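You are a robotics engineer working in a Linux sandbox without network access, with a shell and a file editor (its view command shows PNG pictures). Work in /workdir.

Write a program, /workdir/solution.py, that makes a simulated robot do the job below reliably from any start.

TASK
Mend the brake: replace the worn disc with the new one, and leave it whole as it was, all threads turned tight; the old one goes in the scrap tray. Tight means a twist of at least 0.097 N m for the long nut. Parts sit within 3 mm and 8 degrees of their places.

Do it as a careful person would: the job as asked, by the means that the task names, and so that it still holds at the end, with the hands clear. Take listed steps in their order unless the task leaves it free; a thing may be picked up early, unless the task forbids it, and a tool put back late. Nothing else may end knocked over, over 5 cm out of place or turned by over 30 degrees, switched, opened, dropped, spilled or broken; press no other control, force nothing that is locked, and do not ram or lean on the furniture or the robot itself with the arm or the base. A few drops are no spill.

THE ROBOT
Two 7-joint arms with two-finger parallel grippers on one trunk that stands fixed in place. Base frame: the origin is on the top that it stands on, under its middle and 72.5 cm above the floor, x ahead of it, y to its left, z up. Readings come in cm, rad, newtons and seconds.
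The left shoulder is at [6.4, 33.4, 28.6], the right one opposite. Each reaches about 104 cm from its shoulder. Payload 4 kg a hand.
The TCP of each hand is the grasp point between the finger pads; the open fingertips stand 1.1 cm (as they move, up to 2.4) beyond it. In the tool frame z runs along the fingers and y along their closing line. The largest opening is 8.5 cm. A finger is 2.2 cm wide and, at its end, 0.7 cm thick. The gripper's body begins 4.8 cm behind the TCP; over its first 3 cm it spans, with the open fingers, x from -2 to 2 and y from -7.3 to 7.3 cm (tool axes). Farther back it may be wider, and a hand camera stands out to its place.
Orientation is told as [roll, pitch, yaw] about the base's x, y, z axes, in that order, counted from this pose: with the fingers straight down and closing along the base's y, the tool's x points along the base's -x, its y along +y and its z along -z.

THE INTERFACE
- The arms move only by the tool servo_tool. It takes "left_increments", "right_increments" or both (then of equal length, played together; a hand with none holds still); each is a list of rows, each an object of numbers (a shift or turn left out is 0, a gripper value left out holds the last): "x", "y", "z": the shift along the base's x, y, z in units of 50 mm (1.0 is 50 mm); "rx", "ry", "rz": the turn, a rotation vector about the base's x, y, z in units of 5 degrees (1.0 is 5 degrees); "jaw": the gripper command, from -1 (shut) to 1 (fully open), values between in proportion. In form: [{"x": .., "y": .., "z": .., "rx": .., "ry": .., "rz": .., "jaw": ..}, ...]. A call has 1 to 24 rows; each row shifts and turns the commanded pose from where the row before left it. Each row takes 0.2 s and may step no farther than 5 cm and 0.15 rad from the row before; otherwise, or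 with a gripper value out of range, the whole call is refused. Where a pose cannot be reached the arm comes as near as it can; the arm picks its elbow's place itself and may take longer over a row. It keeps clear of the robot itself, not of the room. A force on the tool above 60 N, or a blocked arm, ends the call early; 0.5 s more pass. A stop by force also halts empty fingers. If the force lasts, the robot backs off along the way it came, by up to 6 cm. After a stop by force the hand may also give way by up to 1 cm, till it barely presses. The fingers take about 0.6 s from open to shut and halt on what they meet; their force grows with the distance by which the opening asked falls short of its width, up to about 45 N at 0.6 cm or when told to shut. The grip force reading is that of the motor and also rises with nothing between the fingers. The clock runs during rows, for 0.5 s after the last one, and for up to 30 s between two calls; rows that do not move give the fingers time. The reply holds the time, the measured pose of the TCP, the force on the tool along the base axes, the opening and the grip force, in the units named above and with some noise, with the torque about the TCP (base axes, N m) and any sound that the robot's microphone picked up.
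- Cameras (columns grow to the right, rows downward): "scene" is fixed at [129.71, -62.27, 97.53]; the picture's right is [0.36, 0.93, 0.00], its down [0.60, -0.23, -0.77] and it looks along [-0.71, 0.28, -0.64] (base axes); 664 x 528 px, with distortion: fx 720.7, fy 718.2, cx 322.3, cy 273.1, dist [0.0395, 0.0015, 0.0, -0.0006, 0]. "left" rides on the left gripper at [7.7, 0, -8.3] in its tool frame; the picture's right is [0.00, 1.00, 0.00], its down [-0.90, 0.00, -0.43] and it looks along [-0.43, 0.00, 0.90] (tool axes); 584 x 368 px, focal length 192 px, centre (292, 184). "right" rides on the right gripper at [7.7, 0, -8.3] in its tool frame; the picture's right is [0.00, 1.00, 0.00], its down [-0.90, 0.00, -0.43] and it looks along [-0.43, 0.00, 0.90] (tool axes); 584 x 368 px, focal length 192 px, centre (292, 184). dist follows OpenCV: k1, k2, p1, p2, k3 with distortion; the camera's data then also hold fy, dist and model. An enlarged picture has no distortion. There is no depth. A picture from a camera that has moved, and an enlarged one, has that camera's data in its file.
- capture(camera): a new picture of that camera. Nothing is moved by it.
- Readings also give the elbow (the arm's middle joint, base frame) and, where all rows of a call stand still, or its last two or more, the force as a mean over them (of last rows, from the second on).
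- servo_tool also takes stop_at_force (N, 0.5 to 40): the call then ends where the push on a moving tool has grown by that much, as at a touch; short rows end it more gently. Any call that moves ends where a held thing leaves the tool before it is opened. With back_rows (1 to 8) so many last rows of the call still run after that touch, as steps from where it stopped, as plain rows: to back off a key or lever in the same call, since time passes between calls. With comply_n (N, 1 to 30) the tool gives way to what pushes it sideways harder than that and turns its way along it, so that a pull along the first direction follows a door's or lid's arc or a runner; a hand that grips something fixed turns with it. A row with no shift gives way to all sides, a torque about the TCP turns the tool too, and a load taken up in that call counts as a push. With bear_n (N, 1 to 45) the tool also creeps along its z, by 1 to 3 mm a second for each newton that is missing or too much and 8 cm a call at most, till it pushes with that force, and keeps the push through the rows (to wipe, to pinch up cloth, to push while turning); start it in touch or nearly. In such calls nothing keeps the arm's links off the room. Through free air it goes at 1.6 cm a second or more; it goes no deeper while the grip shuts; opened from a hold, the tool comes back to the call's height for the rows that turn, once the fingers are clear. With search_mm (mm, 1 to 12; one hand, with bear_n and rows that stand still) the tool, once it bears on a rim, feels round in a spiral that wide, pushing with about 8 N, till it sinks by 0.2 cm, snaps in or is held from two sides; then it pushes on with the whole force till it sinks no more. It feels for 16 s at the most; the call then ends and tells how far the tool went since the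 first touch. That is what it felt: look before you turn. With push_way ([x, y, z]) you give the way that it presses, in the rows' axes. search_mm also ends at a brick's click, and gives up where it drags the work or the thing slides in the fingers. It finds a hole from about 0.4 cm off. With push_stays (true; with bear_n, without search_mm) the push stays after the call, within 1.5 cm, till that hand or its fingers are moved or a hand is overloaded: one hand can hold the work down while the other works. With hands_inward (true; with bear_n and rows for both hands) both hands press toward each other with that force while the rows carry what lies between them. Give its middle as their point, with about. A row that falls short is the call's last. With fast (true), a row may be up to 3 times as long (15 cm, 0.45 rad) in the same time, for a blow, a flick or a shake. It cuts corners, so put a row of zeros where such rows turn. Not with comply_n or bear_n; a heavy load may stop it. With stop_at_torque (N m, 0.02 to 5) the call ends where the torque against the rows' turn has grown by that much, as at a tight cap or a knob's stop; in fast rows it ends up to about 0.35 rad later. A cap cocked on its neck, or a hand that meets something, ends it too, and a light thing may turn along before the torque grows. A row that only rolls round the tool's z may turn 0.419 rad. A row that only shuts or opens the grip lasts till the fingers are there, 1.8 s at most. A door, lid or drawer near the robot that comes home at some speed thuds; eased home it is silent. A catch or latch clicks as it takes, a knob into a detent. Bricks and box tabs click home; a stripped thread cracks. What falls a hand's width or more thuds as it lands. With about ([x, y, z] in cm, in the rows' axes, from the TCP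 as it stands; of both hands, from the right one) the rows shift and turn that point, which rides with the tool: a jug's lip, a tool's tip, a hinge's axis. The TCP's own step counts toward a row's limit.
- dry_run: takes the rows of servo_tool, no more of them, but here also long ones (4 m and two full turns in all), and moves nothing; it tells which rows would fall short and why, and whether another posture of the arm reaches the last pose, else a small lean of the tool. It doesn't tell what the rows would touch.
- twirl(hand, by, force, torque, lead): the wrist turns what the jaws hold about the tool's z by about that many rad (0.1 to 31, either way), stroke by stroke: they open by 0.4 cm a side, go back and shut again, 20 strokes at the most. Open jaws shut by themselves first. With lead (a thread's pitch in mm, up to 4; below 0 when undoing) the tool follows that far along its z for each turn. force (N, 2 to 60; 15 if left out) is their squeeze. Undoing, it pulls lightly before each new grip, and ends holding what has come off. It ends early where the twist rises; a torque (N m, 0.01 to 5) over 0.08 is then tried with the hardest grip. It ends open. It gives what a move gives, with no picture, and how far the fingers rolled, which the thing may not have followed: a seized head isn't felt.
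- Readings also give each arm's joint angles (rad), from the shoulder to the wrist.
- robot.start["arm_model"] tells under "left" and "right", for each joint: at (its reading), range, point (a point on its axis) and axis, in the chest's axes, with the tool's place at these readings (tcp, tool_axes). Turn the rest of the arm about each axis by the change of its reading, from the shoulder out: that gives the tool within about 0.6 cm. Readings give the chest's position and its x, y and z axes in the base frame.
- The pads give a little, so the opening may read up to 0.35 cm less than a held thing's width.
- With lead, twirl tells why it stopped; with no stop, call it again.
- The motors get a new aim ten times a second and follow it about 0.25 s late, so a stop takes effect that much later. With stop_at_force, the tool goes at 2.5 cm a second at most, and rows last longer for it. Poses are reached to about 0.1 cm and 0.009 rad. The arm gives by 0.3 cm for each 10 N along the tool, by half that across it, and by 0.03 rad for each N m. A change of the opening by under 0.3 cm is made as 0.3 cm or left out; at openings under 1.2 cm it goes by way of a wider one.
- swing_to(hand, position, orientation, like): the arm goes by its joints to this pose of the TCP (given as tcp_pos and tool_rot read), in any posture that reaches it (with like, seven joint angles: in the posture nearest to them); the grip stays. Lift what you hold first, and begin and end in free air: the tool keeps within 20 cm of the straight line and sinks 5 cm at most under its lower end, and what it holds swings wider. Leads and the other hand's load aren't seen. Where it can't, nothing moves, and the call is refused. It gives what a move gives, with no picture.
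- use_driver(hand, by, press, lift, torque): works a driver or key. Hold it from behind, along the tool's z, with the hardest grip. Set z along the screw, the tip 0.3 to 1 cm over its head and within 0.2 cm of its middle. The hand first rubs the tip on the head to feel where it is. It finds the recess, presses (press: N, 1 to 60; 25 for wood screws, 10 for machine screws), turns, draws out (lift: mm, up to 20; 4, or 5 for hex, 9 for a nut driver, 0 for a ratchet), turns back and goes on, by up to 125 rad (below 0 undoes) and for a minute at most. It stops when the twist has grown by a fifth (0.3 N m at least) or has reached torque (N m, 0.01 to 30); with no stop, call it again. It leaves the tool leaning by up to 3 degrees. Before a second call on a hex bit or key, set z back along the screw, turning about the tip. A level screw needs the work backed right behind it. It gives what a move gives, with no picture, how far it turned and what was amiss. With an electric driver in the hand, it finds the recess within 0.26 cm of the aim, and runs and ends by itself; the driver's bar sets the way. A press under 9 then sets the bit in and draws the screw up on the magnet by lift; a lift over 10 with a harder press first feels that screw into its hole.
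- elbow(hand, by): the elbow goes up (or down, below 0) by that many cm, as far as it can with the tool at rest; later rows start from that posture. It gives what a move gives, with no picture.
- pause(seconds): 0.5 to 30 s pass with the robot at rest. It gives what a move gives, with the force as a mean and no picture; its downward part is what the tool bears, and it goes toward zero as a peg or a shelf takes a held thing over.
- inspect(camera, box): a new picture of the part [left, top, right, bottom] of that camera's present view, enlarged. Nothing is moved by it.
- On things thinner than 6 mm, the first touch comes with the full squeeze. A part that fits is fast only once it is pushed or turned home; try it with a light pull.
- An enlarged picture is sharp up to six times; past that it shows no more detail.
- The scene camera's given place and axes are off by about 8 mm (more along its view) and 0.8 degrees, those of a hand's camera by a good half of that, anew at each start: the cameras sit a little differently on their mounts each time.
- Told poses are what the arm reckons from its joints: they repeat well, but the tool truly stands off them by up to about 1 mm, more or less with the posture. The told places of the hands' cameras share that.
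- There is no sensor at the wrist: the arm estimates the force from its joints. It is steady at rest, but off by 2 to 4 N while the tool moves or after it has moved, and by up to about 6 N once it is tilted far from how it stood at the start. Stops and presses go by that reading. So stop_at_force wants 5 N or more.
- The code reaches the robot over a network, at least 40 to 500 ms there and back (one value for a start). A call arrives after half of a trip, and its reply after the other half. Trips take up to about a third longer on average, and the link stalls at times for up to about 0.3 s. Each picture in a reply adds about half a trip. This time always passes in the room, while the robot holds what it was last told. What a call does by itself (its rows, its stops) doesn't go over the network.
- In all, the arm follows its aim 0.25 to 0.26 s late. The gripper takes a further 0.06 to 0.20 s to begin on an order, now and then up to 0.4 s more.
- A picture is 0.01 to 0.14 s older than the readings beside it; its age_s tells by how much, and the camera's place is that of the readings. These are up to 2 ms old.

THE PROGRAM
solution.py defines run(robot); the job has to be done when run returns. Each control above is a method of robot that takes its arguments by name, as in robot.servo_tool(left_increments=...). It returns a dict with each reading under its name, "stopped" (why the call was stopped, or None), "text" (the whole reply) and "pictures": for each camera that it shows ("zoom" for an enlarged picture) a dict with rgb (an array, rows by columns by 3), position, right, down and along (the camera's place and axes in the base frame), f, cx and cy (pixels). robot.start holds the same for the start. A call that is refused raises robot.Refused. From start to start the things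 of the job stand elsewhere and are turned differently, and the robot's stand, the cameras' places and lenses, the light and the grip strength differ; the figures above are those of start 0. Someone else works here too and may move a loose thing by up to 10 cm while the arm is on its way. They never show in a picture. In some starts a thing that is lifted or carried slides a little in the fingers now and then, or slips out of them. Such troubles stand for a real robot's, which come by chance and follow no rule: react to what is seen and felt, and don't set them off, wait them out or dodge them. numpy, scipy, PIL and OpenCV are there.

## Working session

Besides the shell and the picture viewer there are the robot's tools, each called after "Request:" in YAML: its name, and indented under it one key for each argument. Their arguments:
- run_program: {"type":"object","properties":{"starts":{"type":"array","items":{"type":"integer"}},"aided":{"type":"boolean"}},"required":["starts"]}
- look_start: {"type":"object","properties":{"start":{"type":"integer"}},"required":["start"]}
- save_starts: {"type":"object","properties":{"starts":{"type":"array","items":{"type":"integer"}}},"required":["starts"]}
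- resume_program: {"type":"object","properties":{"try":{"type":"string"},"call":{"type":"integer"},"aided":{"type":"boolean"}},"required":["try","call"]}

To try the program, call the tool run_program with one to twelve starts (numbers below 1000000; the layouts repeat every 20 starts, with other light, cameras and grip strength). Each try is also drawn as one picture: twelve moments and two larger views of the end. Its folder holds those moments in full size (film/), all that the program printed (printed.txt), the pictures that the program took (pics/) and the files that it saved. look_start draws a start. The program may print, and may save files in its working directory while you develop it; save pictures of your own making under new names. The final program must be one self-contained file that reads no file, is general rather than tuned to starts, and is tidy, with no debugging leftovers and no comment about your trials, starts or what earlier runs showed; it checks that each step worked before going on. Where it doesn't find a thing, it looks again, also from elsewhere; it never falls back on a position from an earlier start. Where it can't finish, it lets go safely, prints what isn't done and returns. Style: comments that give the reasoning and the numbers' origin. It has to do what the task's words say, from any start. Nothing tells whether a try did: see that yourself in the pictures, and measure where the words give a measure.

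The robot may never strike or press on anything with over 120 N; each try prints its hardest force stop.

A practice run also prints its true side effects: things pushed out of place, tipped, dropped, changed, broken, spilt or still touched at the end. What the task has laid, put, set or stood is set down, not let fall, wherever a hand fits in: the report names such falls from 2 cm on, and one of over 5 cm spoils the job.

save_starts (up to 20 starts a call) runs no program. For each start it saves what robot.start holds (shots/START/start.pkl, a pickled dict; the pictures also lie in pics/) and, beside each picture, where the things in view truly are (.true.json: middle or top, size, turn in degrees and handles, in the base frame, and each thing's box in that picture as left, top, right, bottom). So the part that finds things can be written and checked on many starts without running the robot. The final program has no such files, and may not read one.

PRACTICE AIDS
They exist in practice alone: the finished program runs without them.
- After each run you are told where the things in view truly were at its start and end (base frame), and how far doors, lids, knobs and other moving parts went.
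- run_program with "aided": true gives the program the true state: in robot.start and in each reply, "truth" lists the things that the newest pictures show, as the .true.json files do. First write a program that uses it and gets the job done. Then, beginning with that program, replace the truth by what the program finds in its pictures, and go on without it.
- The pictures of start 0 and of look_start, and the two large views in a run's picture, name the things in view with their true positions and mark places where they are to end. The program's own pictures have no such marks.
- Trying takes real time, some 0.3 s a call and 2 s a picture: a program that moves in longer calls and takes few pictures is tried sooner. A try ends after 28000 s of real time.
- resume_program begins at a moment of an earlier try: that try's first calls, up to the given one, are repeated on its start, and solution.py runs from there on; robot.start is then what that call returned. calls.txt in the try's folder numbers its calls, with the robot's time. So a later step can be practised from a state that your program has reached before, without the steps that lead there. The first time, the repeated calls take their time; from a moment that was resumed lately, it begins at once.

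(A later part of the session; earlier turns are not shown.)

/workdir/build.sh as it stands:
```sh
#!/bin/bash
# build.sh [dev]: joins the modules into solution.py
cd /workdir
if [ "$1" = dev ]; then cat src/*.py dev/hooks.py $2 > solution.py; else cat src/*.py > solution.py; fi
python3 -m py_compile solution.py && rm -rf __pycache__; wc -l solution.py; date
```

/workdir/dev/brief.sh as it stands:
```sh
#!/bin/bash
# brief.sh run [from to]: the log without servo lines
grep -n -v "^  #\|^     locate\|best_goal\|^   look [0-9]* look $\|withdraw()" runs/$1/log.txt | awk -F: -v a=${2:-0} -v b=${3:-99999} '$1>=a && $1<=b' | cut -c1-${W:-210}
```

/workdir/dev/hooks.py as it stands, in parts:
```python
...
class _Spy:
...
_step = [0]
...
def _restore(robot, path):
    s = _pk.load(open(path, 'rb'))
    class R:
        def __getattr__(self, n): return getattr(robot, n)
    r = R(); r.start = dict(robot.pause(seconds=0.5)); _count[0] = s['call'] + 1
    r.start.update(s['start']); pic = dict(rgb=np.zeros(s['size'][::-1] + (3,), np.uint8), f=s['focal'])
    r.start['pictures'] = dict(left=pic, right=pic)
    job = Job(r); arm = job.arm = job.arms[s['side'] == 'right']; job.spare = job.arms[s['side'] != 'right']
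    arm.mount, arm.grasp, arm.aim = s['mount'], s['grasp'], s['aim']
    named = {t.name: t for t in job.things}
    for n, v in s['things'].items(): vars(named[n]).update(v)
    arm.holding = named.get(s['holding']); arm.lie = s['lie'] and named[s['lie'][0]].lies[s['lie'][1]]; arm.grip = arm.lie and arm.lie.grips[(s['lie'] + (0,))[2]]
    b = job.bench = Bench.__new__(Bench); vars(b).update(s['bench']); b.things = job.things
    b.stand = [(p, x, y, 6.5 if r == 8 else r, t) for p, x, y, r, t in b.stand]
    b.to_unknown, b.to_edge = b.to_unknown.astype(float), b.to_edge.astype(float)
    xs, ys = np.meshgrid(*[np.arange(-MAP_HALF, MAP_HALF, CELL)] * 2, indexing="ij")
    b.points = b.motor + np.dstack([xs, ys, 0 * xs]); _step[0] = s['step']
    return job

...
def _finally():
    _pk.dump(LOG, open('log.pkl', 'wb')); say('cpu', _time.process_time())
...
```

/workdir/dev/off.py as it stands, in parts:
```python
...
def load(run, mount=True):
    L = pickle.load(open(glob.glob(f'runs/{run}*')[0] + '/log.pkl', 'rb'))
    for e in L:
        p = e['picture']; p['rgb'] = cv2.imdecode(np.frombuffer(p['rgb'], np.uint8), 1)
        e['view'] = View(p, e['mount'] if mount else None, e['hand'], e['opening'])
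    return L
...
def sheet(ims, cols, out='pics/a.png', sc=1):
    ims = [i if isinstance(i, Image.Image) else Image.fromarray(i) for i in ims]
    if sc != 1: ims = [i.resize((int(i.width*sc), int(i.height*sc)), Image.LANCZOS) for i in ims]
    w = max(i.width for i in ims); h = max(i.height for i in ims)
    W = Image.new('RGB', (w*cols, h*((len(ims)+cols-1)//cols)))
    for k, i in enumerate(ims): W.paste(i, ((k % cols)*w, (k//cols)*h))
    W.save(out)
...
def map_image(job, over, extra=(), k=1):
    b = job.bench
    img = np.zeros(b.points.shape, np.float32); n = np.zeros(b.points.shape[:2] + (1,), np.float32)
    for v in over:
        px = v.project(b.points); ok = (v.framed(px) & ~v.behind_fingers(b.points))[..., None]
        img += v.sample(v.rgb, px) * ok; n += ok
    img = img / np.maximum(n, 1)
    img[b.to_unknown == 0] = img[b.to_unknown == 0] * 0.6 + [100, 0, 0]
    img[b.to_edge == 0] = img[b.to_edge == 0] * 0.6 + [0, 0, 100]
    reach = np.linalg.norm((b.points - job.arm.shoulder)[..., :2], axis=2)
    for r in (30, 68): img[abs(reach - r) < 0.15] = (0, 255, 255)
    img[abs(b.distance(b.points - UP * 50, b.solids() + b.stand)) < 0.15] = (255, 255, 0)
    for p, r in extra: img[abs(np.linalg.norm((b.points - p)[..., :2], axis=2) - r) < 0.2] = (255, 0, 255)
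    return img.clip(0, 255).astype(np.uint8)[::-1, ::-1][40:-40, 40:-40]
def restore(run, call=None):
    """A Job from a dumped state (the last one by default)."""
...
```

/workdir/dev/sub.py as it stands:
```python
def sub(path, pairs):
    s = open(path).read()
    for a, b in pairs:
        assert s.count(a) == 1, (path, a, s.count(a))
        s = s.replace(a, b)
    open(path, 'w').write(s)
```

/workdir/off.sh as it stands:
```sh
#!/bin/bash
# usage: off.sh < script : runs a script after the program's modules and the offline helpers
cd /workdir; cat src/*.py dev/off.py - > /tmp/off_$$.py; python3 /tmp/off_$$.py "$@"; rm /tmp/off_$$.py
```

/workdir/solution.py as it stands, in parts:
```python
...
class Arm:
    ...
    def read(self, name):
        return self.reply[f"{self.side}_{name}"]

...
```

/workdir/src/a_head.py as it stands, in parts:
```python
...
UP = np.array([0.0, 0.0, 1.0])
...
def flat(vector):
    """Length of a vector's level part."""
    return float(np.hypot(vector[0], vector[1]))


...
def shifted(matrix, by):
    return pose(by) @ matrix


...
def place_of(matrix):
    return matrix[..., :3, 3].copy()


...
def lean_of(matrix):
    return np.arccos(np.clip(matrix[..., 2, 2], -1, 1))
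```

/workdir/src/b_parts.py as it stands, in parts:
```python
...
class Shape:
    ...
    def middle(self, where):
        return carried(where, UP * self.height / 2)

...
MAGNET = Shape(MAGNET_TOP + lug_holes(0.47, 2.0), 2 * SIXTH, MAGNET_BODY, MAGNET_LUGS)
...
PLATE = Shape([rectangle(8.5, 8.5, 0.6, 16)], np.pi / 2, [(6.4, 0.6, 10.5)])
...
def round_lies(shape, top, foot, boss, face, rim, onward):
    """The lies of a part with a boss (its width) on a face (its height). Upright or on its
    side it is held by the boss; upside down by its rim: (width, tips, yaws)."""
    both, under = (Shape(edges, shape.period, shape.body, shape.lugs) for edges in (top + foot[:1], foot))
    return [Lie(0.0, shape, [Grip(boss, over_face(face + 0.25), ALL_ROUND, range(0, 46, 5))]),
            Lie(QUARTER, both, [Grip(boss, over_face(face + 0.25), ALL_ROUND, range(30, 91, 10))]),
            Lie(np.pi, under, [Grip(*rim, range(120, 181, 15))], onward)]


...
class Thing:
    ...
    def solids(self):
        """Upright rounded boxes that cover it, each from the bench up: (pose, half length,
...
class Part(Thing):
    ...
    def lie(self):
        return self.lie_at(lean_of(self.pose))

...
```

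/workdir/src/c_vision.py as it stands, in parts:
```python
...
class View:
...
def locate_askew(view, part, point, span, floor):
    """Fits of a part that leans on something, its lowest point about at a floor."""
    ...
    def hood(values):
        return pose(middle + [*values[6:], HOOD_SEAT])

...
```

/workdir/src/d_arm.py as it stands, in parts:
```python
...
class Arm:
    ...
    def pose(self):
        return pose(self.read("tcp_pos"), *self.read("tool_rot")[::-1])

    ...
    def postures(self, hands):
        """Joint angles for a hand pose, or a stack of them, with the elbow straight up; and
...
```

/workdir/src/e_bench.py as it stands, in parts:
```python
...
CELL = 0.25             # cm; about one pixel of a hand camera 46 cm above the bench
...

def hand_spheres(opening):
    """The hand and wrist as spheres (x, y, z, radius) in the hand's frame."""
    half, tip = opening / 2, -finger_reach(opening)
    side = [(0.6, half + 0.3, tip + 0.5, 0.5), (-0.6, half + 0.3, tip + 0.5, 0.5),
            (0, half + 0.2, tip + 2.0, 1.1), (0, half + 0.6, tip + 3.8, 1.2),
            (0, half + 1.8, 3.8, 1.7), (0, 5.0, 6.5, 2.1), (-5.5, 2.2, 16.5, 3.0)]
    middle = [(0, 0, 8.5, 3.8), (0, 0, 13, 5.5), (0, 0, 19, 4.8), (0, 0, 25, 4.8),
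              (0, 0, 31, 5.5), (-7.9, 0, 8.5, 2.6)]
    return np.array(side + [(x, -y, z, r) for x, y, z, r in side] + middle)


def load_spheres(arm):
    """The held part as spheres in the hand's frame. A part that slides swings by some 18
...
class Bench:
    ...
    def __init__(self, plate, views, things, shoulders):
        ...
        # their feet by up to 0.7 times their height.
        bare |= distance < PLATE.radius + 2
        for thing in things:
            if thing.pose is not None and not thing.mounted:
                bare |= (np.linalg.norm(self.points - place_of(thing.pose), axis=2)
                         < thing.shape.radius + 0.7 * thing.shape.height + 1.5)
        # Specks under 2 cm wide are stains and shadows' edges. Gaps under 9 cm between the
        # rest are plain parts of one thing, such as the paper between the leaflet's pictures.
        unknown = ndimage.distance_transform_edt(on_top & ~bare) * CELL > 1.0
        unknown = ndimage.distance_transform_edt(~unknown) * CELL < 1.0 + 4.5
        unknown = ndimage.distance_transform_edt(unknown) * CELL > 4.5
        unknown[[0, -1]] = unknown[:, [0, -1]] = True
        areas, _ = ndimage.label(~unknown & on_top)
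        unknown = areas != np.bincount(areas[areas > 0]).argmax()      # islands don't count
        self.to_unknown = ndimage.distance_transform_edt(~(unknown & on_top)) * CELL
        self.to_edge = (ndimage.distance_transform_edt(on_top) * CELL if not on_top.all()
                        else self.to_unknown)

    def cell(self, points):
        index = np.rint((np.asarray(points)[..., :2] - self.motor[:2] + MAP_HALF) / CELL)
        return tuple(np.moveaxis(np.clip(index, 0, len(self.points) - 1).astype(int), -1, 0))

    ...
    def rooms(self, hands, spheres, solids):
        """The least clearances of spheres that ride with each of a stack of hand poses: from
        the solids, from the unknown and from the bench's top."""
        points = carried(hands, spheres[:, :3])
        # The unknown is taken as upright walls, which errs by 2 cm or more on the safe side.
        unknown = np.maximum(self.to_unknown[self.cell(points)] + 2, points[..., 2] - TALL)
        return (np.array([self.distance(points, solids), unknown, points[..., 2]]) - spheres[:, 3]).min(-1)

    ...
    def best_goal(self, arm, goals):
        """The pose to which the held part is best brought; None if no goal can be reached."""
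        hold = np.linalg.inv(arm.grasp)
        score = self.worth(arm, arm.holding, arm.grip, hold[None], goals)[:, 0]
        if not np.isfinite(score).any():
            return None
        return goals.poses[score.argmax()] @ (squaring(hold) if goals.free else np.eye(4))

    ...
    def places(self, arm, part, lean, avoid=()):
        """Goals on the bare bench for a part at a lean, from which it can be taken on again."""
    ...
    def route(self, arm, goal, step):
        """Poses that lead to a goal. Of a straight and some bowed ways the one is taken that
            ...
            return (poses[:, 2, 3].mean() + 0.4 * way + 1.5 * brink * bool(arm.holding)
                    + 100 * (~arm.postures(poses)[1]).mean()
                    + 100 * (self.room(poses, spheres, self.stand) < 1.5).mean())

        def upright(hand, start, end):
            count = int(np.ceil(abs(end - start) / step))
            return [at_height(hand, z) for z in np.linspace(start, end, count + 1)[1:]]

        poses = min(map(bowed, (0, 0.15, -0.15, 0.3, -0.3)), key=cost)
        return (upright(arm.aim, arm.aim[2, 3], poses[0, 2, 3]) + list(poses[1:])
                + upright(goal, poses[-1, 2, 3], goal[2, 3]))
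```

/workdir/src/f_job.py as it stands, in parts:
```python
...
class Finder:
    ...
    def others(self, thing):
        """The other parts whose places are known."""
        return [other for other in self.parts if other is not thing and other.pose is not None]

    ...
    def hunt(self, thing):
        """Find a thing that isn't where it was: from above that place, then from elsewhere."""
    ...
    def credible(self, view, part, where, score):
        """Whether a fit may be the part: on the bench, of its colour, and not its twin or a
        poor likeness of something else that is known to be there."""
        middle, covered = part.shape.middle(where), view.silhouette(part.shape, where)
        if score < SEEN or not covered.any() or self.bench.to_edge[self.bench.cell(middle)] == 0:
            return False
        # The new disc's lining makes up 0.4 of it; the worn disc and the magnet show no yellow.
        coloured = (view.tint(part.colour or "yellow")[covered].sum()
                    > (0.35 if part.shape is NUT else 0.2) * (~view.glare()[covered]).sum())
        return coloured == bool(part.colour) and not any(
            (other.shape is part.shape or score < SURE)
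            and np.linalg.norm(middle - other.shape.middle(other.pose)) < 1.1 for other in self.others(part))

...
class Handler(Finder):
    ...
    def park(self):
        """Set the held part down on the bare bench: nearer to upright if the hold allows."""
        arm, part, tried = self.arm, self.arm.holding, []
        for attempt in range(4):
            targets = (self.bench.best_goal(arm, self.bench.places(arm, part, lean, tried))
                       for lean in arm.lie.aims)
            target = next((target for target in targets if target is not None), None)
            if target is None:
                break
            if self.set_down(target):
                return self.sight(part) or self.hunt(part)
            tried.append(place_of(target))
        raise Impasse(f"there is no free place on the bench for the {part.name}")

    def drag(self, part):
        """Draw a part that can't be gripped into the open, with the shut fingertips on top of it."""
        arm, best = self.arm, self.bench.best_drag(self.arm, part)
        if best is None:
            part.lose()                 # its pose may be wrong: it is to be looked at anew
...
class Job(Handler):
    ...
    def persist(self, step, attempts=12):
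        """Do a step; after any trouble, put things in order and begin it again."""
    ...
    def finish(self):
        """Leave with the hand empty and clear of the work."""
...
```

```bash
cd /workdir && PYTHONDONTWRITEBYTECODE=1 PYTHONPATH=dev python3 - <<'E'
from sub import sub
sub('src/b_parts.py', [('(top + foot[:1], foot)', '(top + foot[:2], foot)')])
sub('src/f_job.py', [
('''                self.hunt(part)
                # What has fallen may have struck others.
                for other in self.others(part):
                    if not other.mounted and flat(place_of(other.pose - part.pose)) < other.shape.radius + 12:
                        self.hunt(other)
''', '''                self.hunt(part)
            # What has fallen may have struck others.
            place = part.lost_at if part.lost else place_of(part.pose)
            for other in self.others(part):
                if not other.mounted and flat(place_of(other.pose) - place) < other.shape.radius + 12:
                    with suppress(Impasse):
                        self.hunt(other)
'''),
])
E
./off.sh <<'E'
job = restore('029_start137', 168)
L = load('029_start137')
job.hood.pose = pose((10.5,-17.4,0))
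for k in (50,54,57):
    v = L[k]['view']; v.screens = [(PLATE, job.bench.plate)] + [(o.shape, o.pose) for o in job.others(job.magnet)]
    pt = L[k]['point']
    for (w, s) in locate_askew(v, job.magnet, pt, 1.5+0.4*MAGNET.radius, 0): print(k, MAGNET.middle(w), np.degrees(lean_of(w)).round(), round(s,2))
E
cat > dev/resume.py <<'E'

# practice only: go on from a dumped state
import glob as _glob
def run(robot):
    path = RESUME
    job = _restore(_Spy(robot), path)
    try:
        steps = job.steps()
        try:
            job.persist(job.recover) ; _step[0] -= 1
            for index in range(_step[0], min(LAST, len(steps) - 1) + 1): job.persist(steps[index][1])
        except Trouble as t: print('Stopped', t)
        job.finish()
    finally: _finally()
E
W=200 dev/brief.sh 029_start113 | grep -v "identify" | sed -n 1,400p | grep -n "STATE\|CHAOS\|hunt\|STEP"; W=200 dev/brief.sh 029_start110 | grep "STATE\|CHAOS\|hunt\|STEP"
```

```text
50 [ 17.59  -10.047   2.184] 13.0 0.35
50 [17.642 -9.809  3.705] 25.0 0.28
50 [17.115 -9.884  4.008] 61.0 0.75
50 [ 16.111 -10.128   3.891] 119.0 0.37
50 [18.451 -9.895  3.368] 152.0 0.46
54 [ 16.682 -10.207   3.015] 21.0 0.28
54 [ 16.443 -10.382   2.697] 28.0 0.24
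54 [17.098 -9.771  4.345] 61.0 0.66
54 [ 15.925 -10.192   3.766] 119.0 0.35
54 [ 17.407 -10.105   2.762] 148.0 0.27
57 [18.17  -9.683  0.494] 9.0 0.37
57 [17.473 -9.778  3.866] 31.0 0.35
57 [ 16.783 -10.001   2.838] 60.0 0.47
57 [ 16.085 -10.267   3.62 ] 119.0 0.51
57 [17.844 -9.56   2.536] 159.0 0.49
1:1:STEP 0 find the motor
11:24:STEP 1 take off the hood
16:38:CHAOS hood [36.93,-16.32,10.73]@[15.1,-0.0,0.0]
20:43:STATE recover 23
22:51: hunt(hood) -> None [38.78,-16.34,0.0]@[0.0,0.0,0.0]
23:57: hunt(new disc) -> None [30.64,-28.21,0.0]@[-2.4,0.0,0.0]
26:60:STEP 2 take off the long nut 1
38:96:STEP 3 take off the long nut 2
49:126:STEP 4 take off the long nut 3
60:156:STEP 5 take off the magnet
71:182:STEP 6 put the worn disc in the scrap tray
72:183:STATE step 104
78:199:CHAOS worn disc [68.76,-17.64,13.62]@[-5.0,0.0,-0.1]
80:202:STATE recover 114
83:217: hunt(worn disc) -> None [72.35,-14.29,2.13]@[-14.4,0.9,-179.6]
84:223: hunt(long nut 2) -> None [68.1,-8.39,0.0]@[31.8,0.0,0.0]
97:254:STEP 7 fit the new disc
98:255:STATE step 142
108:281:STEP 8 fit the magnet
114:295:CHAOS magnet [43.28,-9.38,14.54]@[19.4,-0.0,0.1]
116:298:STATE recover 165
119:315: hunt(magnet) -> None [42.88,0.09,4.03]@[9.2,-0.5,179.7]
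120:321: hunt(hood) -> None [38.79,-16.36,0.0]@[0.0,0.0,0.0]
121:327: hunt(long nut 1) -> None [47.8,-5.19,0.0]@[-12.6,0.0,0.0]
122:333: hunt(long nut 3) -> None [37.11,-3.42,0.0]@[-30.1,0.0,0.0]
330:920: hunt(magnet) -> None [77.42,-6.81,3.9]@[30.3,0.0,180.0]
334:924:STATE finish 546
1:STEP 0 find the motor
23:STEP 1 take off the hood
50:STEP 2 take off the long nut 1
86:STEP 3 take off the long nut 2
118:STEP 4 take off the long nut 3
148:STEP 5 take off the magnet
162:CHAOS magnet [68.41,-0.64,6.75]@[13.5,0.0,0.0]
167:STATE recover 99
193: hunt(magnet) -> None [70.27,4.02,3.9]@[52.7,0.0,180.0]
199: hunt(long nut 2) -> None [62.71,-5.04,0.0]@[30.5,0.0,0.0]
202:STEP 6 put the worn disc in the scrap tray
203:STATE step 117
236:STEP 7 fit the new disc
237:STATE step 137
266:STEP 8 fit the magnet
292:CHAOS magnet [70.78,-25.75,13.86]@[23.7,57.2,117.7]
298:STATE recover 169
400: TROUBLE in hunt the magnet is not to be seen
486: TROUBLE in hunt the magnet is not to be seen
488:STATE finish 280
```

```bash
cd /workdir && cat > dev/mkresume.sh <<'E'
#!/bin/bash
# mkresume.sh RUN CALL LAST_STEP [more extras]: a dev build that goes on from a dumped state
cd /workdir
python3 - "$1" "$2" "$3" <<'P'
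import sys, base64, zlib
run, call, last = sys.argv[1:]
data = base64.b64encode(zlib.compress(open(f'runs/{run}/state_{call}.pkl','rb').read(), 9)).decode()
open('dev/resume_extra.py','w').write(f"\nimport base64 as _b, zlib as _z\nRESUME='resume.pkl'; LAST={last}\nopen(RESUME,'wb').write(_z.decompress(_b.b64decode('{data}')))\n" + open('dev/resume.py').read() + ''.join(open(f).read() for f in []))
P
cat $4 /dev/null >> dev/resume_extra.py
./build.sh dev dev/resume_extra.py; rm -f resume.pkl
E
chmod +x dev/mkresume.sh; sed -n 160,168p runs/029_start113/calls.txt | cut -c1-200; grep -n "#16[345] " runs/029_start113/log.txt | cut -c1-250; ls runs/029_start113 | head -30; dev/mkresume.sh 029_start113 165 8; ls -la solution.py
```

```text
160 846.8 s servo_tool
161 849.2 s servo_tool
162 850.3 s servo_tool
163 851.9 s servo_tool
164 851.9 s inspect
165 857.3 s servo_tool
166 860.5 s servo_tool
167 863.3 s servo_tool
168 863.5 s capture
291:  #163 852s rise<lift<take n5  p[25.99,-5.46,6.59] r[0.004,-0.002,-2.082] F[0.6,-1.4,-7.6] o3.96 q[0.8,0.5,-0.3,2.2,0.3,0.5,-0.2]  
296:  #165 857s _chaos_travel<bring<put_on n18  p[43.17,-9.41,19.79] r[0.0,-0.002,-2.546] F[1.5,-0.3,-0.5] o0.0 q[0.4,0.4,-0.2,1.7,0.1,1.0,-0.1]  
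calls.txt
film
film.png
log.pkl
log.txt
pics
printed.txt
solution.py
state_104.pkl
state_114.pkl
state_142.pkl
state_165.pkl
state_23.pkl
state_546.pkl
2263 solution.py
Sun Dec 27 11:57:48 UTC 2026
-rw-r--r-- 1 agent agent 275426 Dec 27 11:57 solution.py
```

Request:
resume_program:
  try: "029_start113"
  call: 165
  aided: true

```text
start 113: the program ran to its end; ended at 978 s after 65 calls; force stops 0; side effects: none; picture: runs/030_start113/film.png
truly, at the start (base frame, cm): new disc middle [30.6, -28.1, 1.1], turned -124.0 degrees; brake hood middle [55.0, -18.0, 14.0], turned 0.0 degrees; scrap tray top [79.1, -23.8, 0.4], turned 7.0 degrees; leaflet middle [47.9, 15.8, 13.3], turned -16.0 degrees
truly, at the end (base frame, cm): new disc middle [55.0, -18.0, 11.6], turned -60.0 degrees; brake magnet middle [54.1, -18.5, 13.3], turned 119.0 degrees; long nut middle [47.7, -5.0, 1.0], turned 168.0 degrees; long nut middle [68.1, -8.2, 1.0], turned -149.0 degrees; long nut middle [37.0, -3.3, 1.0], turned -90.0 degrees; brake hood middle [38.7, -16.2, 4.3], turned 18.0 degrees; worn disc middle [78.9, -23.3, 1.5], turned -140.0 degrees; scrap tray top [79.2, -24.3, 0.4], turned 9.0 degrees; leaflet middle [48.1, 16.5, 13.3], turned -16.0 degrees; scrap tray middle [79.2, -24.3, 1.8], turned 9.0 degrees
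```

```bash
cd /workdir && W=200 dev/brief.sh 030_start113; cat runs/030_start113/printed.txt
```

```text
2:STEP 8 fit the magnet
3:STATE recover 166
7:   look 0 look [('new', (55.0, -18.0, 11.6), -60.0, 0), ('magnet', (41.8, 0.7, 2.0), -111.0, 180), ('nut', (47.7, -5.0, 1.0), 168.0, 0), ('nut', (37.0, -3.3, 1.0), -90.0, 0), ('hood', (38.7, -16.2, 
11:   look 2 look [('tray', (79.2, -24.3, 1.8), 9.0, 0)]
18: take_bearings(magnet) -> None [42.89,0.11,4.06]@[9.2,-0.3,180.0]
19: identify(magnet) -> True [42.5  0.4  1.9] [42.89,0.11,4.06]@[9.2,-0.3,180.0] mounted False
20: hunt(magnet) -> None [42.89,0.11,4.06]@[9.2,-0.3,180.0]
25: identify(hood) -> True [ 38.4 -16.6   4.3] [38.79,-16.37,0.0]@[0.0,0.0,0.0] mounted False
26: hunt(hood) -> None [38.79,-16.37,0.0]@[0.0,0.0,0.0]
28:   look 6 look [('nut', (68.1, -8.2, 1.0), -149.0, 0), ('disc', (78.9, -23.3, 1.5), -140.0, 180)]
31: identify(long nut 1) -> True [47.1 -4.3  1. ] [47.84,-5.2,0.0]@[-12.3,0.0,0.0] mounted False
32: hunt(long nut 1) -> None [47.84,-5.2,0.0]@[-12.3,0.0,0.0]
37: identify(long nut 3) -> True [37.1 -3.5  1. ] [37.13,-3.44,0.0]@[-29.4,0.0,0.0] mounted False
38: hunt(long nut 3) -> None [37.13,-3.44,0.0]@[-29.4,0.0,0.0]
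39: recover() -> None 
40:STEP 8 fit the magnet
41: take_off(magnet) -> None 
42: best_hold(magnet) -> None 
43: pick(magnet) -> False 
44: best_hold(magnet) -> ([42.89,0.11,4.06]@[9.2,-0.3,180.0],.,[0.0,0.49,0.11]@[90.0,-45.0,180.0]) 
51: pick(magnet) -> True 
53:   look 11 check_grasp [('magnet', (42.0, 0.7, 3.4), -111.0, 180)]
54: check_grasp magnet 0.86/0.86 fit [-0.47,0.1,-0.25]@[89.6,-0.1,135.1] was [-0.43,-0.0,-0.23]@[89.9,-0.0,134.7] 
58:   look 12 check_grasp [('magnet', (35.9, -31.3, 9.7), 2.0, 91)]
59: check_grasp magnet 0.74/0.83 fit [-0.47,-0.08,-0.31]@[89.8,-0.2,137.2] was [-0.43,-0.0,-0.23]@[89.9,-0.0,134.7] 
65: set_down() -> True 
66:   look 13 look [('magnet', (36.3, -31.3, 3.2), 0.0, 90)]
68: park() -> True 
69: shift(magnet) -> None 
70: best_hold(magnet) -> None 
71: pick(magnet) -> False 
72: best_hold(magnet) -> ([35.46,-33.27,3.8]@[-179.6,-0.1,90.0],.,[0.0,1.24,5.0]@[-90.0,-50.0,0.0]) 
79: pick(magnet) -> True 
81:   look 15 check_grasp [('magnet', (36.5, -30.5, 3.7), -47.0, 45)]
82: check_grasp magnet 0.11/0.79 fit [-0.59,-0.12,-5.53]@[89.9,0.4,7.4] was [-2.91,-0.0,-4.22]@[90.0,0.2,49.9] CHANGED [-0.59,-0.12,-5.53]@[89.9,0.4,7.4]
85:   look 16 check_grasp [('magnet', (35.4, -30.5, 9.2), 33.0, 7)]
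86: check_grasp magnet 0.39/0.84 fit [-0.3,0.01,-5.57]@[89.8,0.2,0.4] was [-0.59,-0.12,-5.53]@[89.9,0.4,7.4] CHANGED [-0.3,0.01,-5.57]@[89.8,0.1,0.4]
92: set_down() -> True 
93:   look 17 look [('magnet', (35.5, -30.4, 2.0), 33.0, 0)]
95: park() -> True 
96: shift(magnet) -> None 
97: best_hold(magnet) -> ([36.0,-31.33,0.0]@[-86.9,0.0,0.0],.,[0.0,0.0,4.97]@[-120.0,0.0,0.0]) 
104: pick(magnet) -> True 
106:   look 19 check_grasp [('magnet', (35.5, -30.4, 3.4), 33.0, 0)]
107: check_grasp magnet 0.94/1.00 fit [-0.06,-0.01,-4.99]@[119.0,-0.5,1.1] was [-0.01,0.0,-4.97]@[119.6,0.1,0.2] 
110:   look 20 check_grasp [('magnet', (54.2, -18.6, 20.0), 120.0, 1)]
111: check_grasp magnet 0.89/0.94 fit [0.04,0.07,-5.01]@[119.0,-0.3,0.7] was [-0.01,0.0,-4.97]@[119.6,0.1,0.2] 
118:   look 21 look [('magnet', (54.1, -18.5, 13.3), 119.0, 0)]
120: put_on(magnet) -> None 
121:STATE finish 229
124:cpu 23.878197815
```

```bash
cd /workdir && W=200 dev/brief.sh 029_start120 | grep -n -B12 -m1 "TROUBLE in set_down the hand can't"; ls runs/029_start120/*.pkl; ./off.sh <<'E'
import glob
d='runs/029_start120'
for f in sorted(glob.glob(d+'/state_*.pkl'), key=lambda f:int(f.split('_')[-1][:-4])):
    s = pickle.load(open(f,'rb'))
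    if not s['holding']: continue
    job = restore('029_start120', s['call']); arm = job.arm; named = {t.name: t for t in job.things}
    arm.holding = named[s['holding']]; arm.lie = named[s['lie'][0]].lies[s['lie'][1]]; arm.grip = arm.lie.grips[s['lie'][2]]
    arm.reply = dict(arm.reply); arm.reply['right_opening'] = 3.8
    arm.reply['right_joint angles'] = arm.postures(arm.aim)[0]
    goal = job.bench.best_goal(arm, job.bench.places(arm, arm.holding, 0.0))
    hand = shifted(goal, UP*4) @ np.linalg.inv(arm.grasp)
    r = np.array(job.bench.route(arm, hand, 2.5))
    sp = np.vstack([hand_spheres(3.8), load_spheres(arm)])
    print(s['call'], place_of(arm.aim), '->', place_of(hand), 'top', r[:,2,3].max().round(1), 'unreach', (~arm.postures(r)[1]).sum(), job.bench.rooms(arm.aim[None], sp, job.bench.solids(skip=arm.holding)).T)
E
dev/mkresume.sh 029_start137 168 8
```

```text
186-481:STEP 12 fit the hood
187-482:STATE step 269
188-483: take_off(hood) -> None 
189-484: best_hold(hood) -> ([64.96,0.87,0.01]@[0.0,0.1,0.1],.,[0.05,-0.09,9.56]@[120.0,-10.0,0.0]) 
190-486:   look 74 look [('sleeve', (80.4, 37.0, 2.9), -33.0, 0), ('tray', (88.0, 33.0, 2.3), 0.0, 0)]
191-493: pick(hood) -> True 
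192-495:   look 75 check_grasp [('hood', (65.0, 0.9, 5.8), -2.0, 0)]
193-496: check_grasp hood 0.86/0.86 fit [-1.41,0.09,-9.41]@[-119.8,-4.8,-8.6] was [-1.47,0.0,-9.39]@[-119.8,-4.8,-8.6] 
194-500: TROUBLE in put_on the hand can't get there: out of reach
195-501:STATE recover 280
196-503:   look 76 check_grasp [('hood', (64.7, 0.9, 22.0), -3.0, 1), ('sleeve', (80.4, 29.0, 2.9), -116.0, 0), ('sleeve', (88.0, 29.1, 2.9), 50.0, 0)]
197-504: check_grasp hood 0.84/0.85 fit [-1.55,0.08,-9.46]@[-119.8,-4.9,-8.8] was [-1.47,0.0,-9.39]@[-119.8,-4.8,-8.6] 
198:508: TROUBLE in set_down the hand can't get there: out of reach
runs/029_start120/log.pkl
runs/029_start120/state_113.pkl
runs/029_start120/state_133.pkl
runs/029_start120/state_141.pkl
runs/029_start120/state_178.pkl
runs/029_start120/state_23.pkl
runs/029_start120/state_269.pkl
runs/029_start120/state_280.pkl
runs/029_start120/state_284.pkl
runs/029_start120/state_288.pkl
runs/029_start120/state_292.pkl
runs/029_start120/state_296.pkl
runs/029_start120/state_300.pkl
runs/029_start120/state_304.pkl
runs/029_start120/state_308.pkl
runs/029_start120/state_312.pkl
runs/029_start120/state_316.pkl
runs/029_start120/state_346.pkl
runs/029_start120/state_96.pkl
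280 [64.82  0.65 26.63] -> [50.955 -9.214 13.508] top 40.6 unreach 14 [[13.448  0.632 15.712]]
284 [64.55  0.53 28.01] -> [50.955 -9.214 13.508] top 40.5 unreach 13 [[14.655  0.632 17.047]]
288 [64.26  0.4  29.51] -> [50.955 -9.214 13.508] top 40.5 unreach 12 [[15.972  0.632 18.464]]
292 [64.07  0.21 30.84] -> [50.955 -9.214 13.508] top 40.3 unreach 12 [[17.152  0.632 19.73 ]]
296 [63.75  0.11 32.07] -> [50.955 -9.214 13.508] top 40.5 unreach 12 [[18.276  0.632 20.909]]
300 [63.44 -0.03 33.36] -> [50.955 -9.214 13.508] top 40.5 unreach 11 [[19.443  0.632 22.131]]
304 [63.19 -0.17 34.44] -> [50.955 -9.214 13.508] top 40.5 unreach 10 [[20.435  0.632 23.167]]
308 [62.8  -0.22 37.21] -> [50.955 -9.214 13.508] top 40.3 unreach 9 [[23.025  0.632 25.731]]
312 [62.96 -2.35 39.74] -> [50.955 -9.214 13.508] top 40.4 unreach 8 [[24.942  1.61  28.041]]
316 [62.78 -3.99 40.58] -> [50.955 -9.214 13.508] top 40.7 unreach 6 [[25.534  2.435 28.84 ]]
2263 solution.py
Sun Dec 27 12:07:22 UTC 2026
```

Request:
resume_program:
  try: "029_start137"
  call: 168
  aided: true

```text
start 137: the program ran to its end; ended at 1013 s after 50 calls; force stops 0; side effects: none; picture: runs/031_start137/film.png
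truly, at the start (base frame, cm): new disc middle [27.0, -11.0, 1.1], turned 166.0 degrees; brake hood middle [18.0, 5.0, 14.0], turned 90.0 degrees; scrap tray top [22.0, 24.3, 0.4], turned 91.0 degrees; scrap tray middle [22.0, 24.3, 1.8], turned 91.0 degrees
truly, at the end (base frame, cm): new disc middle [18.0, 5.0, 11.6], turned -150.0 degrees; brake magnet middle [17.0, 5.0, 13.3], turned 91.0 degrees; long nut middle [29.8, 10.0, 1.0], turned -90.0 degrees; long nut middle [32.8, 1.0, 1.0], turned -149.0 degrees; long nut middle [29.8, -4.0, 1.0], turned -180.0 degrees; brake hood middle [10.3, -17.5, 4.3], turned 84.0 degrees; worn disc middle [22.0, 24.4, 1.5], turned 106.0 degrees; scrap tray top [22.0, 24.3, 0.4], turned 91.0 degrees; scrap tray middle [22.0, 24.3, 1.8], turned 91.0 degrees
```

```bash
cd /workdir && grep -n "to_unknown" src/*.py; ./off.sh <<'E'
job = restore('029_start120', 269)
L = load('029_start120')
over = [e['view'] for e in L if e['point'] is None][:2]
img = map_image(job, over)
sheet([Image.fromarray(img).resize((800,800)), L[74]['view'].rgb], 2)
E
```

```text
src/e_bench.py:93:        self.to_unknown = ndimage.distance_transform_edt(~(unknown & on_top)) * CELL
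src/e_bench.py:95:                        else self.to_unknown)
src/e_bench.py:201:        unknown = np.maximum(self.to_unknown[self.cell(points)] + 2, points[..., 2] - TALL)
src/e_bench.py:276:            gaps = np.minimum(self.gap(track, solids), self.to_unknown[self.cell(track)]) - part.shape.radius
src/e_bench.py:295:                      self.to_unknown[self.cell(spots)] - 2], axis=0) - radius
src/e_bench.py:297:        halfway = self.to_unknown[self.cell(self.motor + (spots - self.motor) * [[[0.4]], [[0.7]]])]
src/f_job.py:227:                bench.gap(middle, bench.solids(skip=part)), bench.to_unknown[bench.cell(middle)]) < shape.radius + 1:
```

View /workdir/pics/a.png

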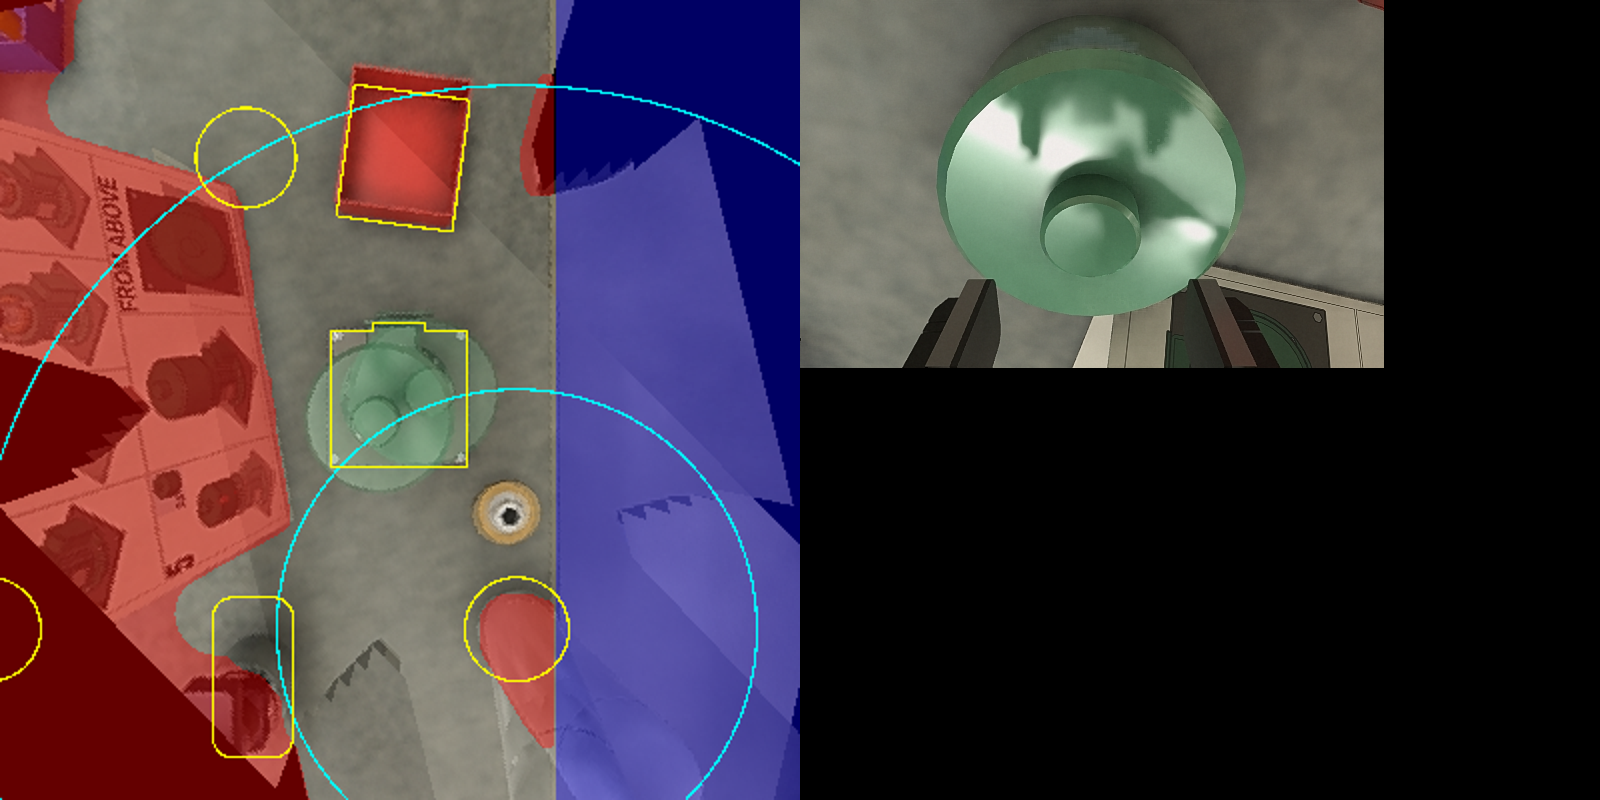

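```bash
cd /workdir && PYTHONDONTWRITEBYTECODE=1 PYTHONPATH=dev python3 - <<'E'
from sub import sub
sub('src/e_bench.py', [
('''        self.to_unknown = ndimage.distance_transform_edt(~(unknown & on_top)) * CELL
        self.to_edge = (ndimage.distance_transform_edt(on_top) * CELL if not on_top.all()
                        else self.to_unknown)
''', '''        self.to_unknown = depth(~(unknown & on_top))
        self.to_edge = self.to_unknown if on_top.all() else depth(on_top)
'''),
('''        unknown = ndimage.distance_transform_edt(on_top & ~bare) * CELL > 1.0
        unknown = ndimage.distance_transform_edt(~unknown) * CELL < 1.0 + 4.5
        unknown = ndimage.distance_transform_edt(unknown) * CELL > 4.5
''', '''        unknown = depth(on_top & ~bare) > 1.0
        unknown = depth(depth(unknown) > -1.0 - 4.5) > 4.5
'''),
('''def hand_spheres(opening):''', '''def depth(mask):
    """How far inside an area each of the map's cells lies; below zero outside it."""
    return (ndimage.distance_transform_edt(mask) - ndimage.distance_transform_edt(~mask)) * CELL


def hand_spheres(opening):'''),
('''(0, 0.15, -0.15, 0.3, -0.3)''', '''(0, 0.15, -0.15, 0.3, -0.3, 0.6, -0.6)'''),
])
sub('src/f_job.py', [("self.bench.to_edge[self.bench.cell(middle)] == 0", "self.bench.to_edge[self.bench.cell(middle)] < 0")])
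E
sed -i 's/b.to_unknown == 0/b.to_unknown <= 0/g; s/b.to_edge == 0/b.to_edge <= 0/g' dev/off.py
python3 - <<'E'
import re
for f in ('dev/off.py','dev/hooks.py'):
    s=open(f).read()
    s=s.replace("b.to_unknown, b.to_edge = b.to_unknown.astype(float), b.to_edge.astype(float)","b.to_unknown, b.to_edge = depth(b.to_unknown > 0), depth(b.to_edge > 0)")
    open(f,'w').write(s)
E
./off.sh <<'E'
for call in (269, 280):
    job = restore('029_start120', call); arm = job.arm
    s = pickle.load(open('runs/029_start120/state_280.pkl','rb'))
    arm.holding = job.hood; arm.lie = job.hood.lies[0]; arm.grip = arm.lie.grips[0]; arm.grasp = s['grasp']
    if call == 269: arm.aim = shifted(job.hood.pose, UP*1.5) @ np.linalg.inv(arm.grasp)
    arm.reply = dict(arm.reply); arm.reply['right_opening'] = 3.8
    arm.reply['right_joint angles'] = arm.postures(arm.aim)[0]
    goal = job.bench.best_goal(arm, job.bench.places(arm, arm.holding, 0.0))
    for goal in (goal, shifted(job.hood.seat, UP*4)):
        hand = shifted(goal, UP*4) @ np.linalg.inv(arm.grasp)
        r = np.array(job.bench.route(arm, hand, 2.5))
        sp = np.vstack([hand_spheres(3.8), load_spheres(arm)])
        print(call, place_of(arm.aim), '->', place_of(hand), 'top', r[:,2,3].max().round(1), 'unreach', (~arm.postures(r)[1]).sum(), job.bench.rooms(arm.aim[None], sp, job.bench.solids(skip=arm.holding)).T)
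        print(place_of(r)[::2].round(0).tolist())
E
```

```text
269 [65.023  0.714 11.02 ] -> [50.955 -9.214 13.508] top 17.1 unreach 0 [[ 4.587 -1.604  0.132]]
[[65.0, 1.0, 13.0], [66.0, -1.0, 17.0], [66.0, -6.0, 17.0], [66.0, -10.0, 17.0], [64.0, -12.0, 17.0], [62.0, -13.0, 17.0], [59.0, -13.0, 17.0], [55.0, -12.0, 17.0], [51.0, -9.0, 16.0]]
269 [65.023  0.714 11.02 ] -> [ 34.977 -18.212  27.208] top 29.0 unreach 0 [[ 4.587 -1.604  0.132]]
[[65.0, 1.0, 13.0], [65.0, -1.0, 17.0], [64.0, -7.0, 17.0], [62.0, -11.0, 17.0], [59.0, -15.0, 18.0], [56.0, -18.0, 21.0], [52.0, -20.0, 26.0], [47.0, -20.0, 29.0], [42.0, -20.0, 29.0], [37.0, -19.0, 29.0], [35.0, -18.0, 27.0]]
280 [64.82  0.65 26.63] -> [50.955 -9.214 13.508] top 26.6 unreach 3 [[13.448 -1.918 15.712]]
[[65.0, -1.0, 27.0], [64.0, -4.0, 25.0], [63.0, -6.0, 23.0], [61.0, -8.0, 21.0], [59.0, -9.0, 20.0], [57.0, -10.0, 18.0], [54.0, -10.0, 16.0], [51.0, -9.0, 15.0]]
280 [64.82  0.65 26.63] -> [ 34.977 -18.212  27.208] top 28.9 unreach 2 [[13.448 -1.918 15.712]]
[[65.0, 1.0, 27.0], [64.0, -4.0, 27.0], [62.0, -10.0, 27.0], [60.0, -14.0, 27.0], [57.0, -17.0, 27.0], [53.0, -20.0, 27.0], [48.0, -20.0, 29.0], [43.0, -20.0, 29.0], [37.0, -19.0, 29.0], [35.0, -18.0, 27.0]]
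```

```bash
cd /workdir && ./off.sh < dev/plan20.py 2>&1 | tail -24 | cut -c1-220; ./build.sh dev
```

```text
0 [ 35. -18.] z19 [67, -4] p0 z17 [49, -8] p0 z17 [50, -23] p0 z17 [52, -13] p0 z18 [50, -32] p0 | scrap 0 30 0 0 0 0 0 3.1s
1 [ 55. -18.] z19 [38, -7] p0 z17 [70, -13] p0 z17 [70, -22] p0 z17 [72, -18] p0 z18 [23, -4] p0 | scrap 20 0 0 0 0 0 0 3.0s
2 [ 45. -18.] z19 [63, -6] p0 z17 [49, -4] p0 z17 [60, -20] p0 z17 [58, -25] p0 z18 [27, -22] p10 | scrap 0 0 10 0 0 0 0 2.9s
3 [ 45. -18.] z19 [61, 3] p0 z17 [33, -5] p0 z17 [31, -12] p0 z17 [62, -25] p0 z18 [22, -9] p0 | scrap 0 20 0 0 0 0 0 2.9s
4 [ 45. -18.] z19 [62, -5] p0 z17 [60, -23] p0 z17 [49, -4] p0 z17 [64, -20] p0 z18 [28, -14] p0 | scrap 5 25 0 0 0 0 0 2.9s
5 [ 55. -18.] z19 [37, -15] p0 z17 [55, -4] p0 z17 [61, -5] p0 z17 [70, -23] p0 z18 [30, -1] p0 | scrap 25 15 0 0 0 0 0 3.0s
6 [ 35. -18.] z19 [52, -8] p0 z17 [51, -26] p0 z17 [64, -10] p0 z17 [47, -27] p0 z18 [65, -1] p0 | scrap 0 30 0 0 0 0 0 2.9s
7 [ 35. -18.] z19 [52, -17] p0 z18 [60, -8] p0 z17 [65, -15] p0 z17 [64, -10] p0 z18 [65, 0] p0 | scrap 0 10 0 0 0 0 0 2.9s
8 [ 45. -18.] z19 [28, -15] p0 z17 [61, -26] p0 z17 [57, -27] p0 z17 [59, -20] p0 z18 [72, -33] p0 | scrap 0 25 0 0 0 0 0 2.7s
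9 [ 55. -18.] z19 [37, -10] p0 z17 [55, -4] p0 z17 [47, -2] p0 z17 [68, -8] p0 z18 [63, 0] p0 | scrap 15 10 0 0 0 0 0 2.7s
10 [ 55. -18.] z19 [37, -25] p0 z17 [63, -5] p0 z18 [68, -10] p0 z17 [72, -24] p0 z18 [70, 2] p5 | scrap 15 0 5 0 0 0 0 2.6s
11 [ 13. -15.] z19 [28, -2] p0 z18 [25, -23] p0 z17 [22, -27] p0 z17 [28, -19] p0 z18 [18, -46] p25 | scrap 10 0 20 0 0 0 0 2.4s
12 [ 45. -18.] z19 [63, -27] p0 z17 [59, -9] p0 z17 [32, -6] p0 z17 [58, -4] p0 z18 [27, -14] p0 | scrap 5 20 0 0 0 0 0 2.8s
13 [ 55. -18.] z19 [37, -16] p0 z17 [47, -4] p0 z17 [41, -5] p0 z17 [68, -8] p0 z18 [31, -2] p0 | scrap 5 10 0 0 0 0 0 2.8s
14 [ 45. -18.] z19 [64, -6] p0 z17 [69, -15] p0 z17 [31, -14] p0 z17 [33, -24] p0 z18 [63, 9] p5 | scrap 0 25 5 0 0 0 0 2.8s
15 [ 18. -15.] z19 [25, 1] p0 z18 [29, -28] p0 z17 [30, -21] p0 z17 [24, -28] p0 z18 [33, 24] p0 | scrap 15 10 0 0 0 0 0 2.6s
16 [ 55. -18.] z19 [30, -14] p0 z17 [68, -10] p0 z18 [66, -5] p0 z17 [70, -6] p0 z18 [19, -3] p0 | scrap 5 0 0 0 0 0 0 2.8s
17 [18.  5.] z19 [14, -13] p10 z17 [30, -3] p0 z17 [30, 12] p0 z17 [33, 3] p0 z18 [30, -24] p5 | scrap 0 5 5 0 0 0 10 2.6s
18 [ 55. -18.] z19 [72, -27] p0 z17 [69, -11] p0 z17 [38, -12] p0 z17 [40, -26] p0 z18 [23, -15] p10 | scrap 15 0 10 0 0 0 0 2.7s
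19 [ 45. -18.] z19 [63, -26] p0 z17 [61, -2] p0 z18 [53, -5] p0 z17 [65, -3] p0 z18 [61, -11] p0 | scrap 10 15 0 0 0 0 0 2.7s
2248 solution.py
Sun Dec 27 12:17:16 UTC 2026
```

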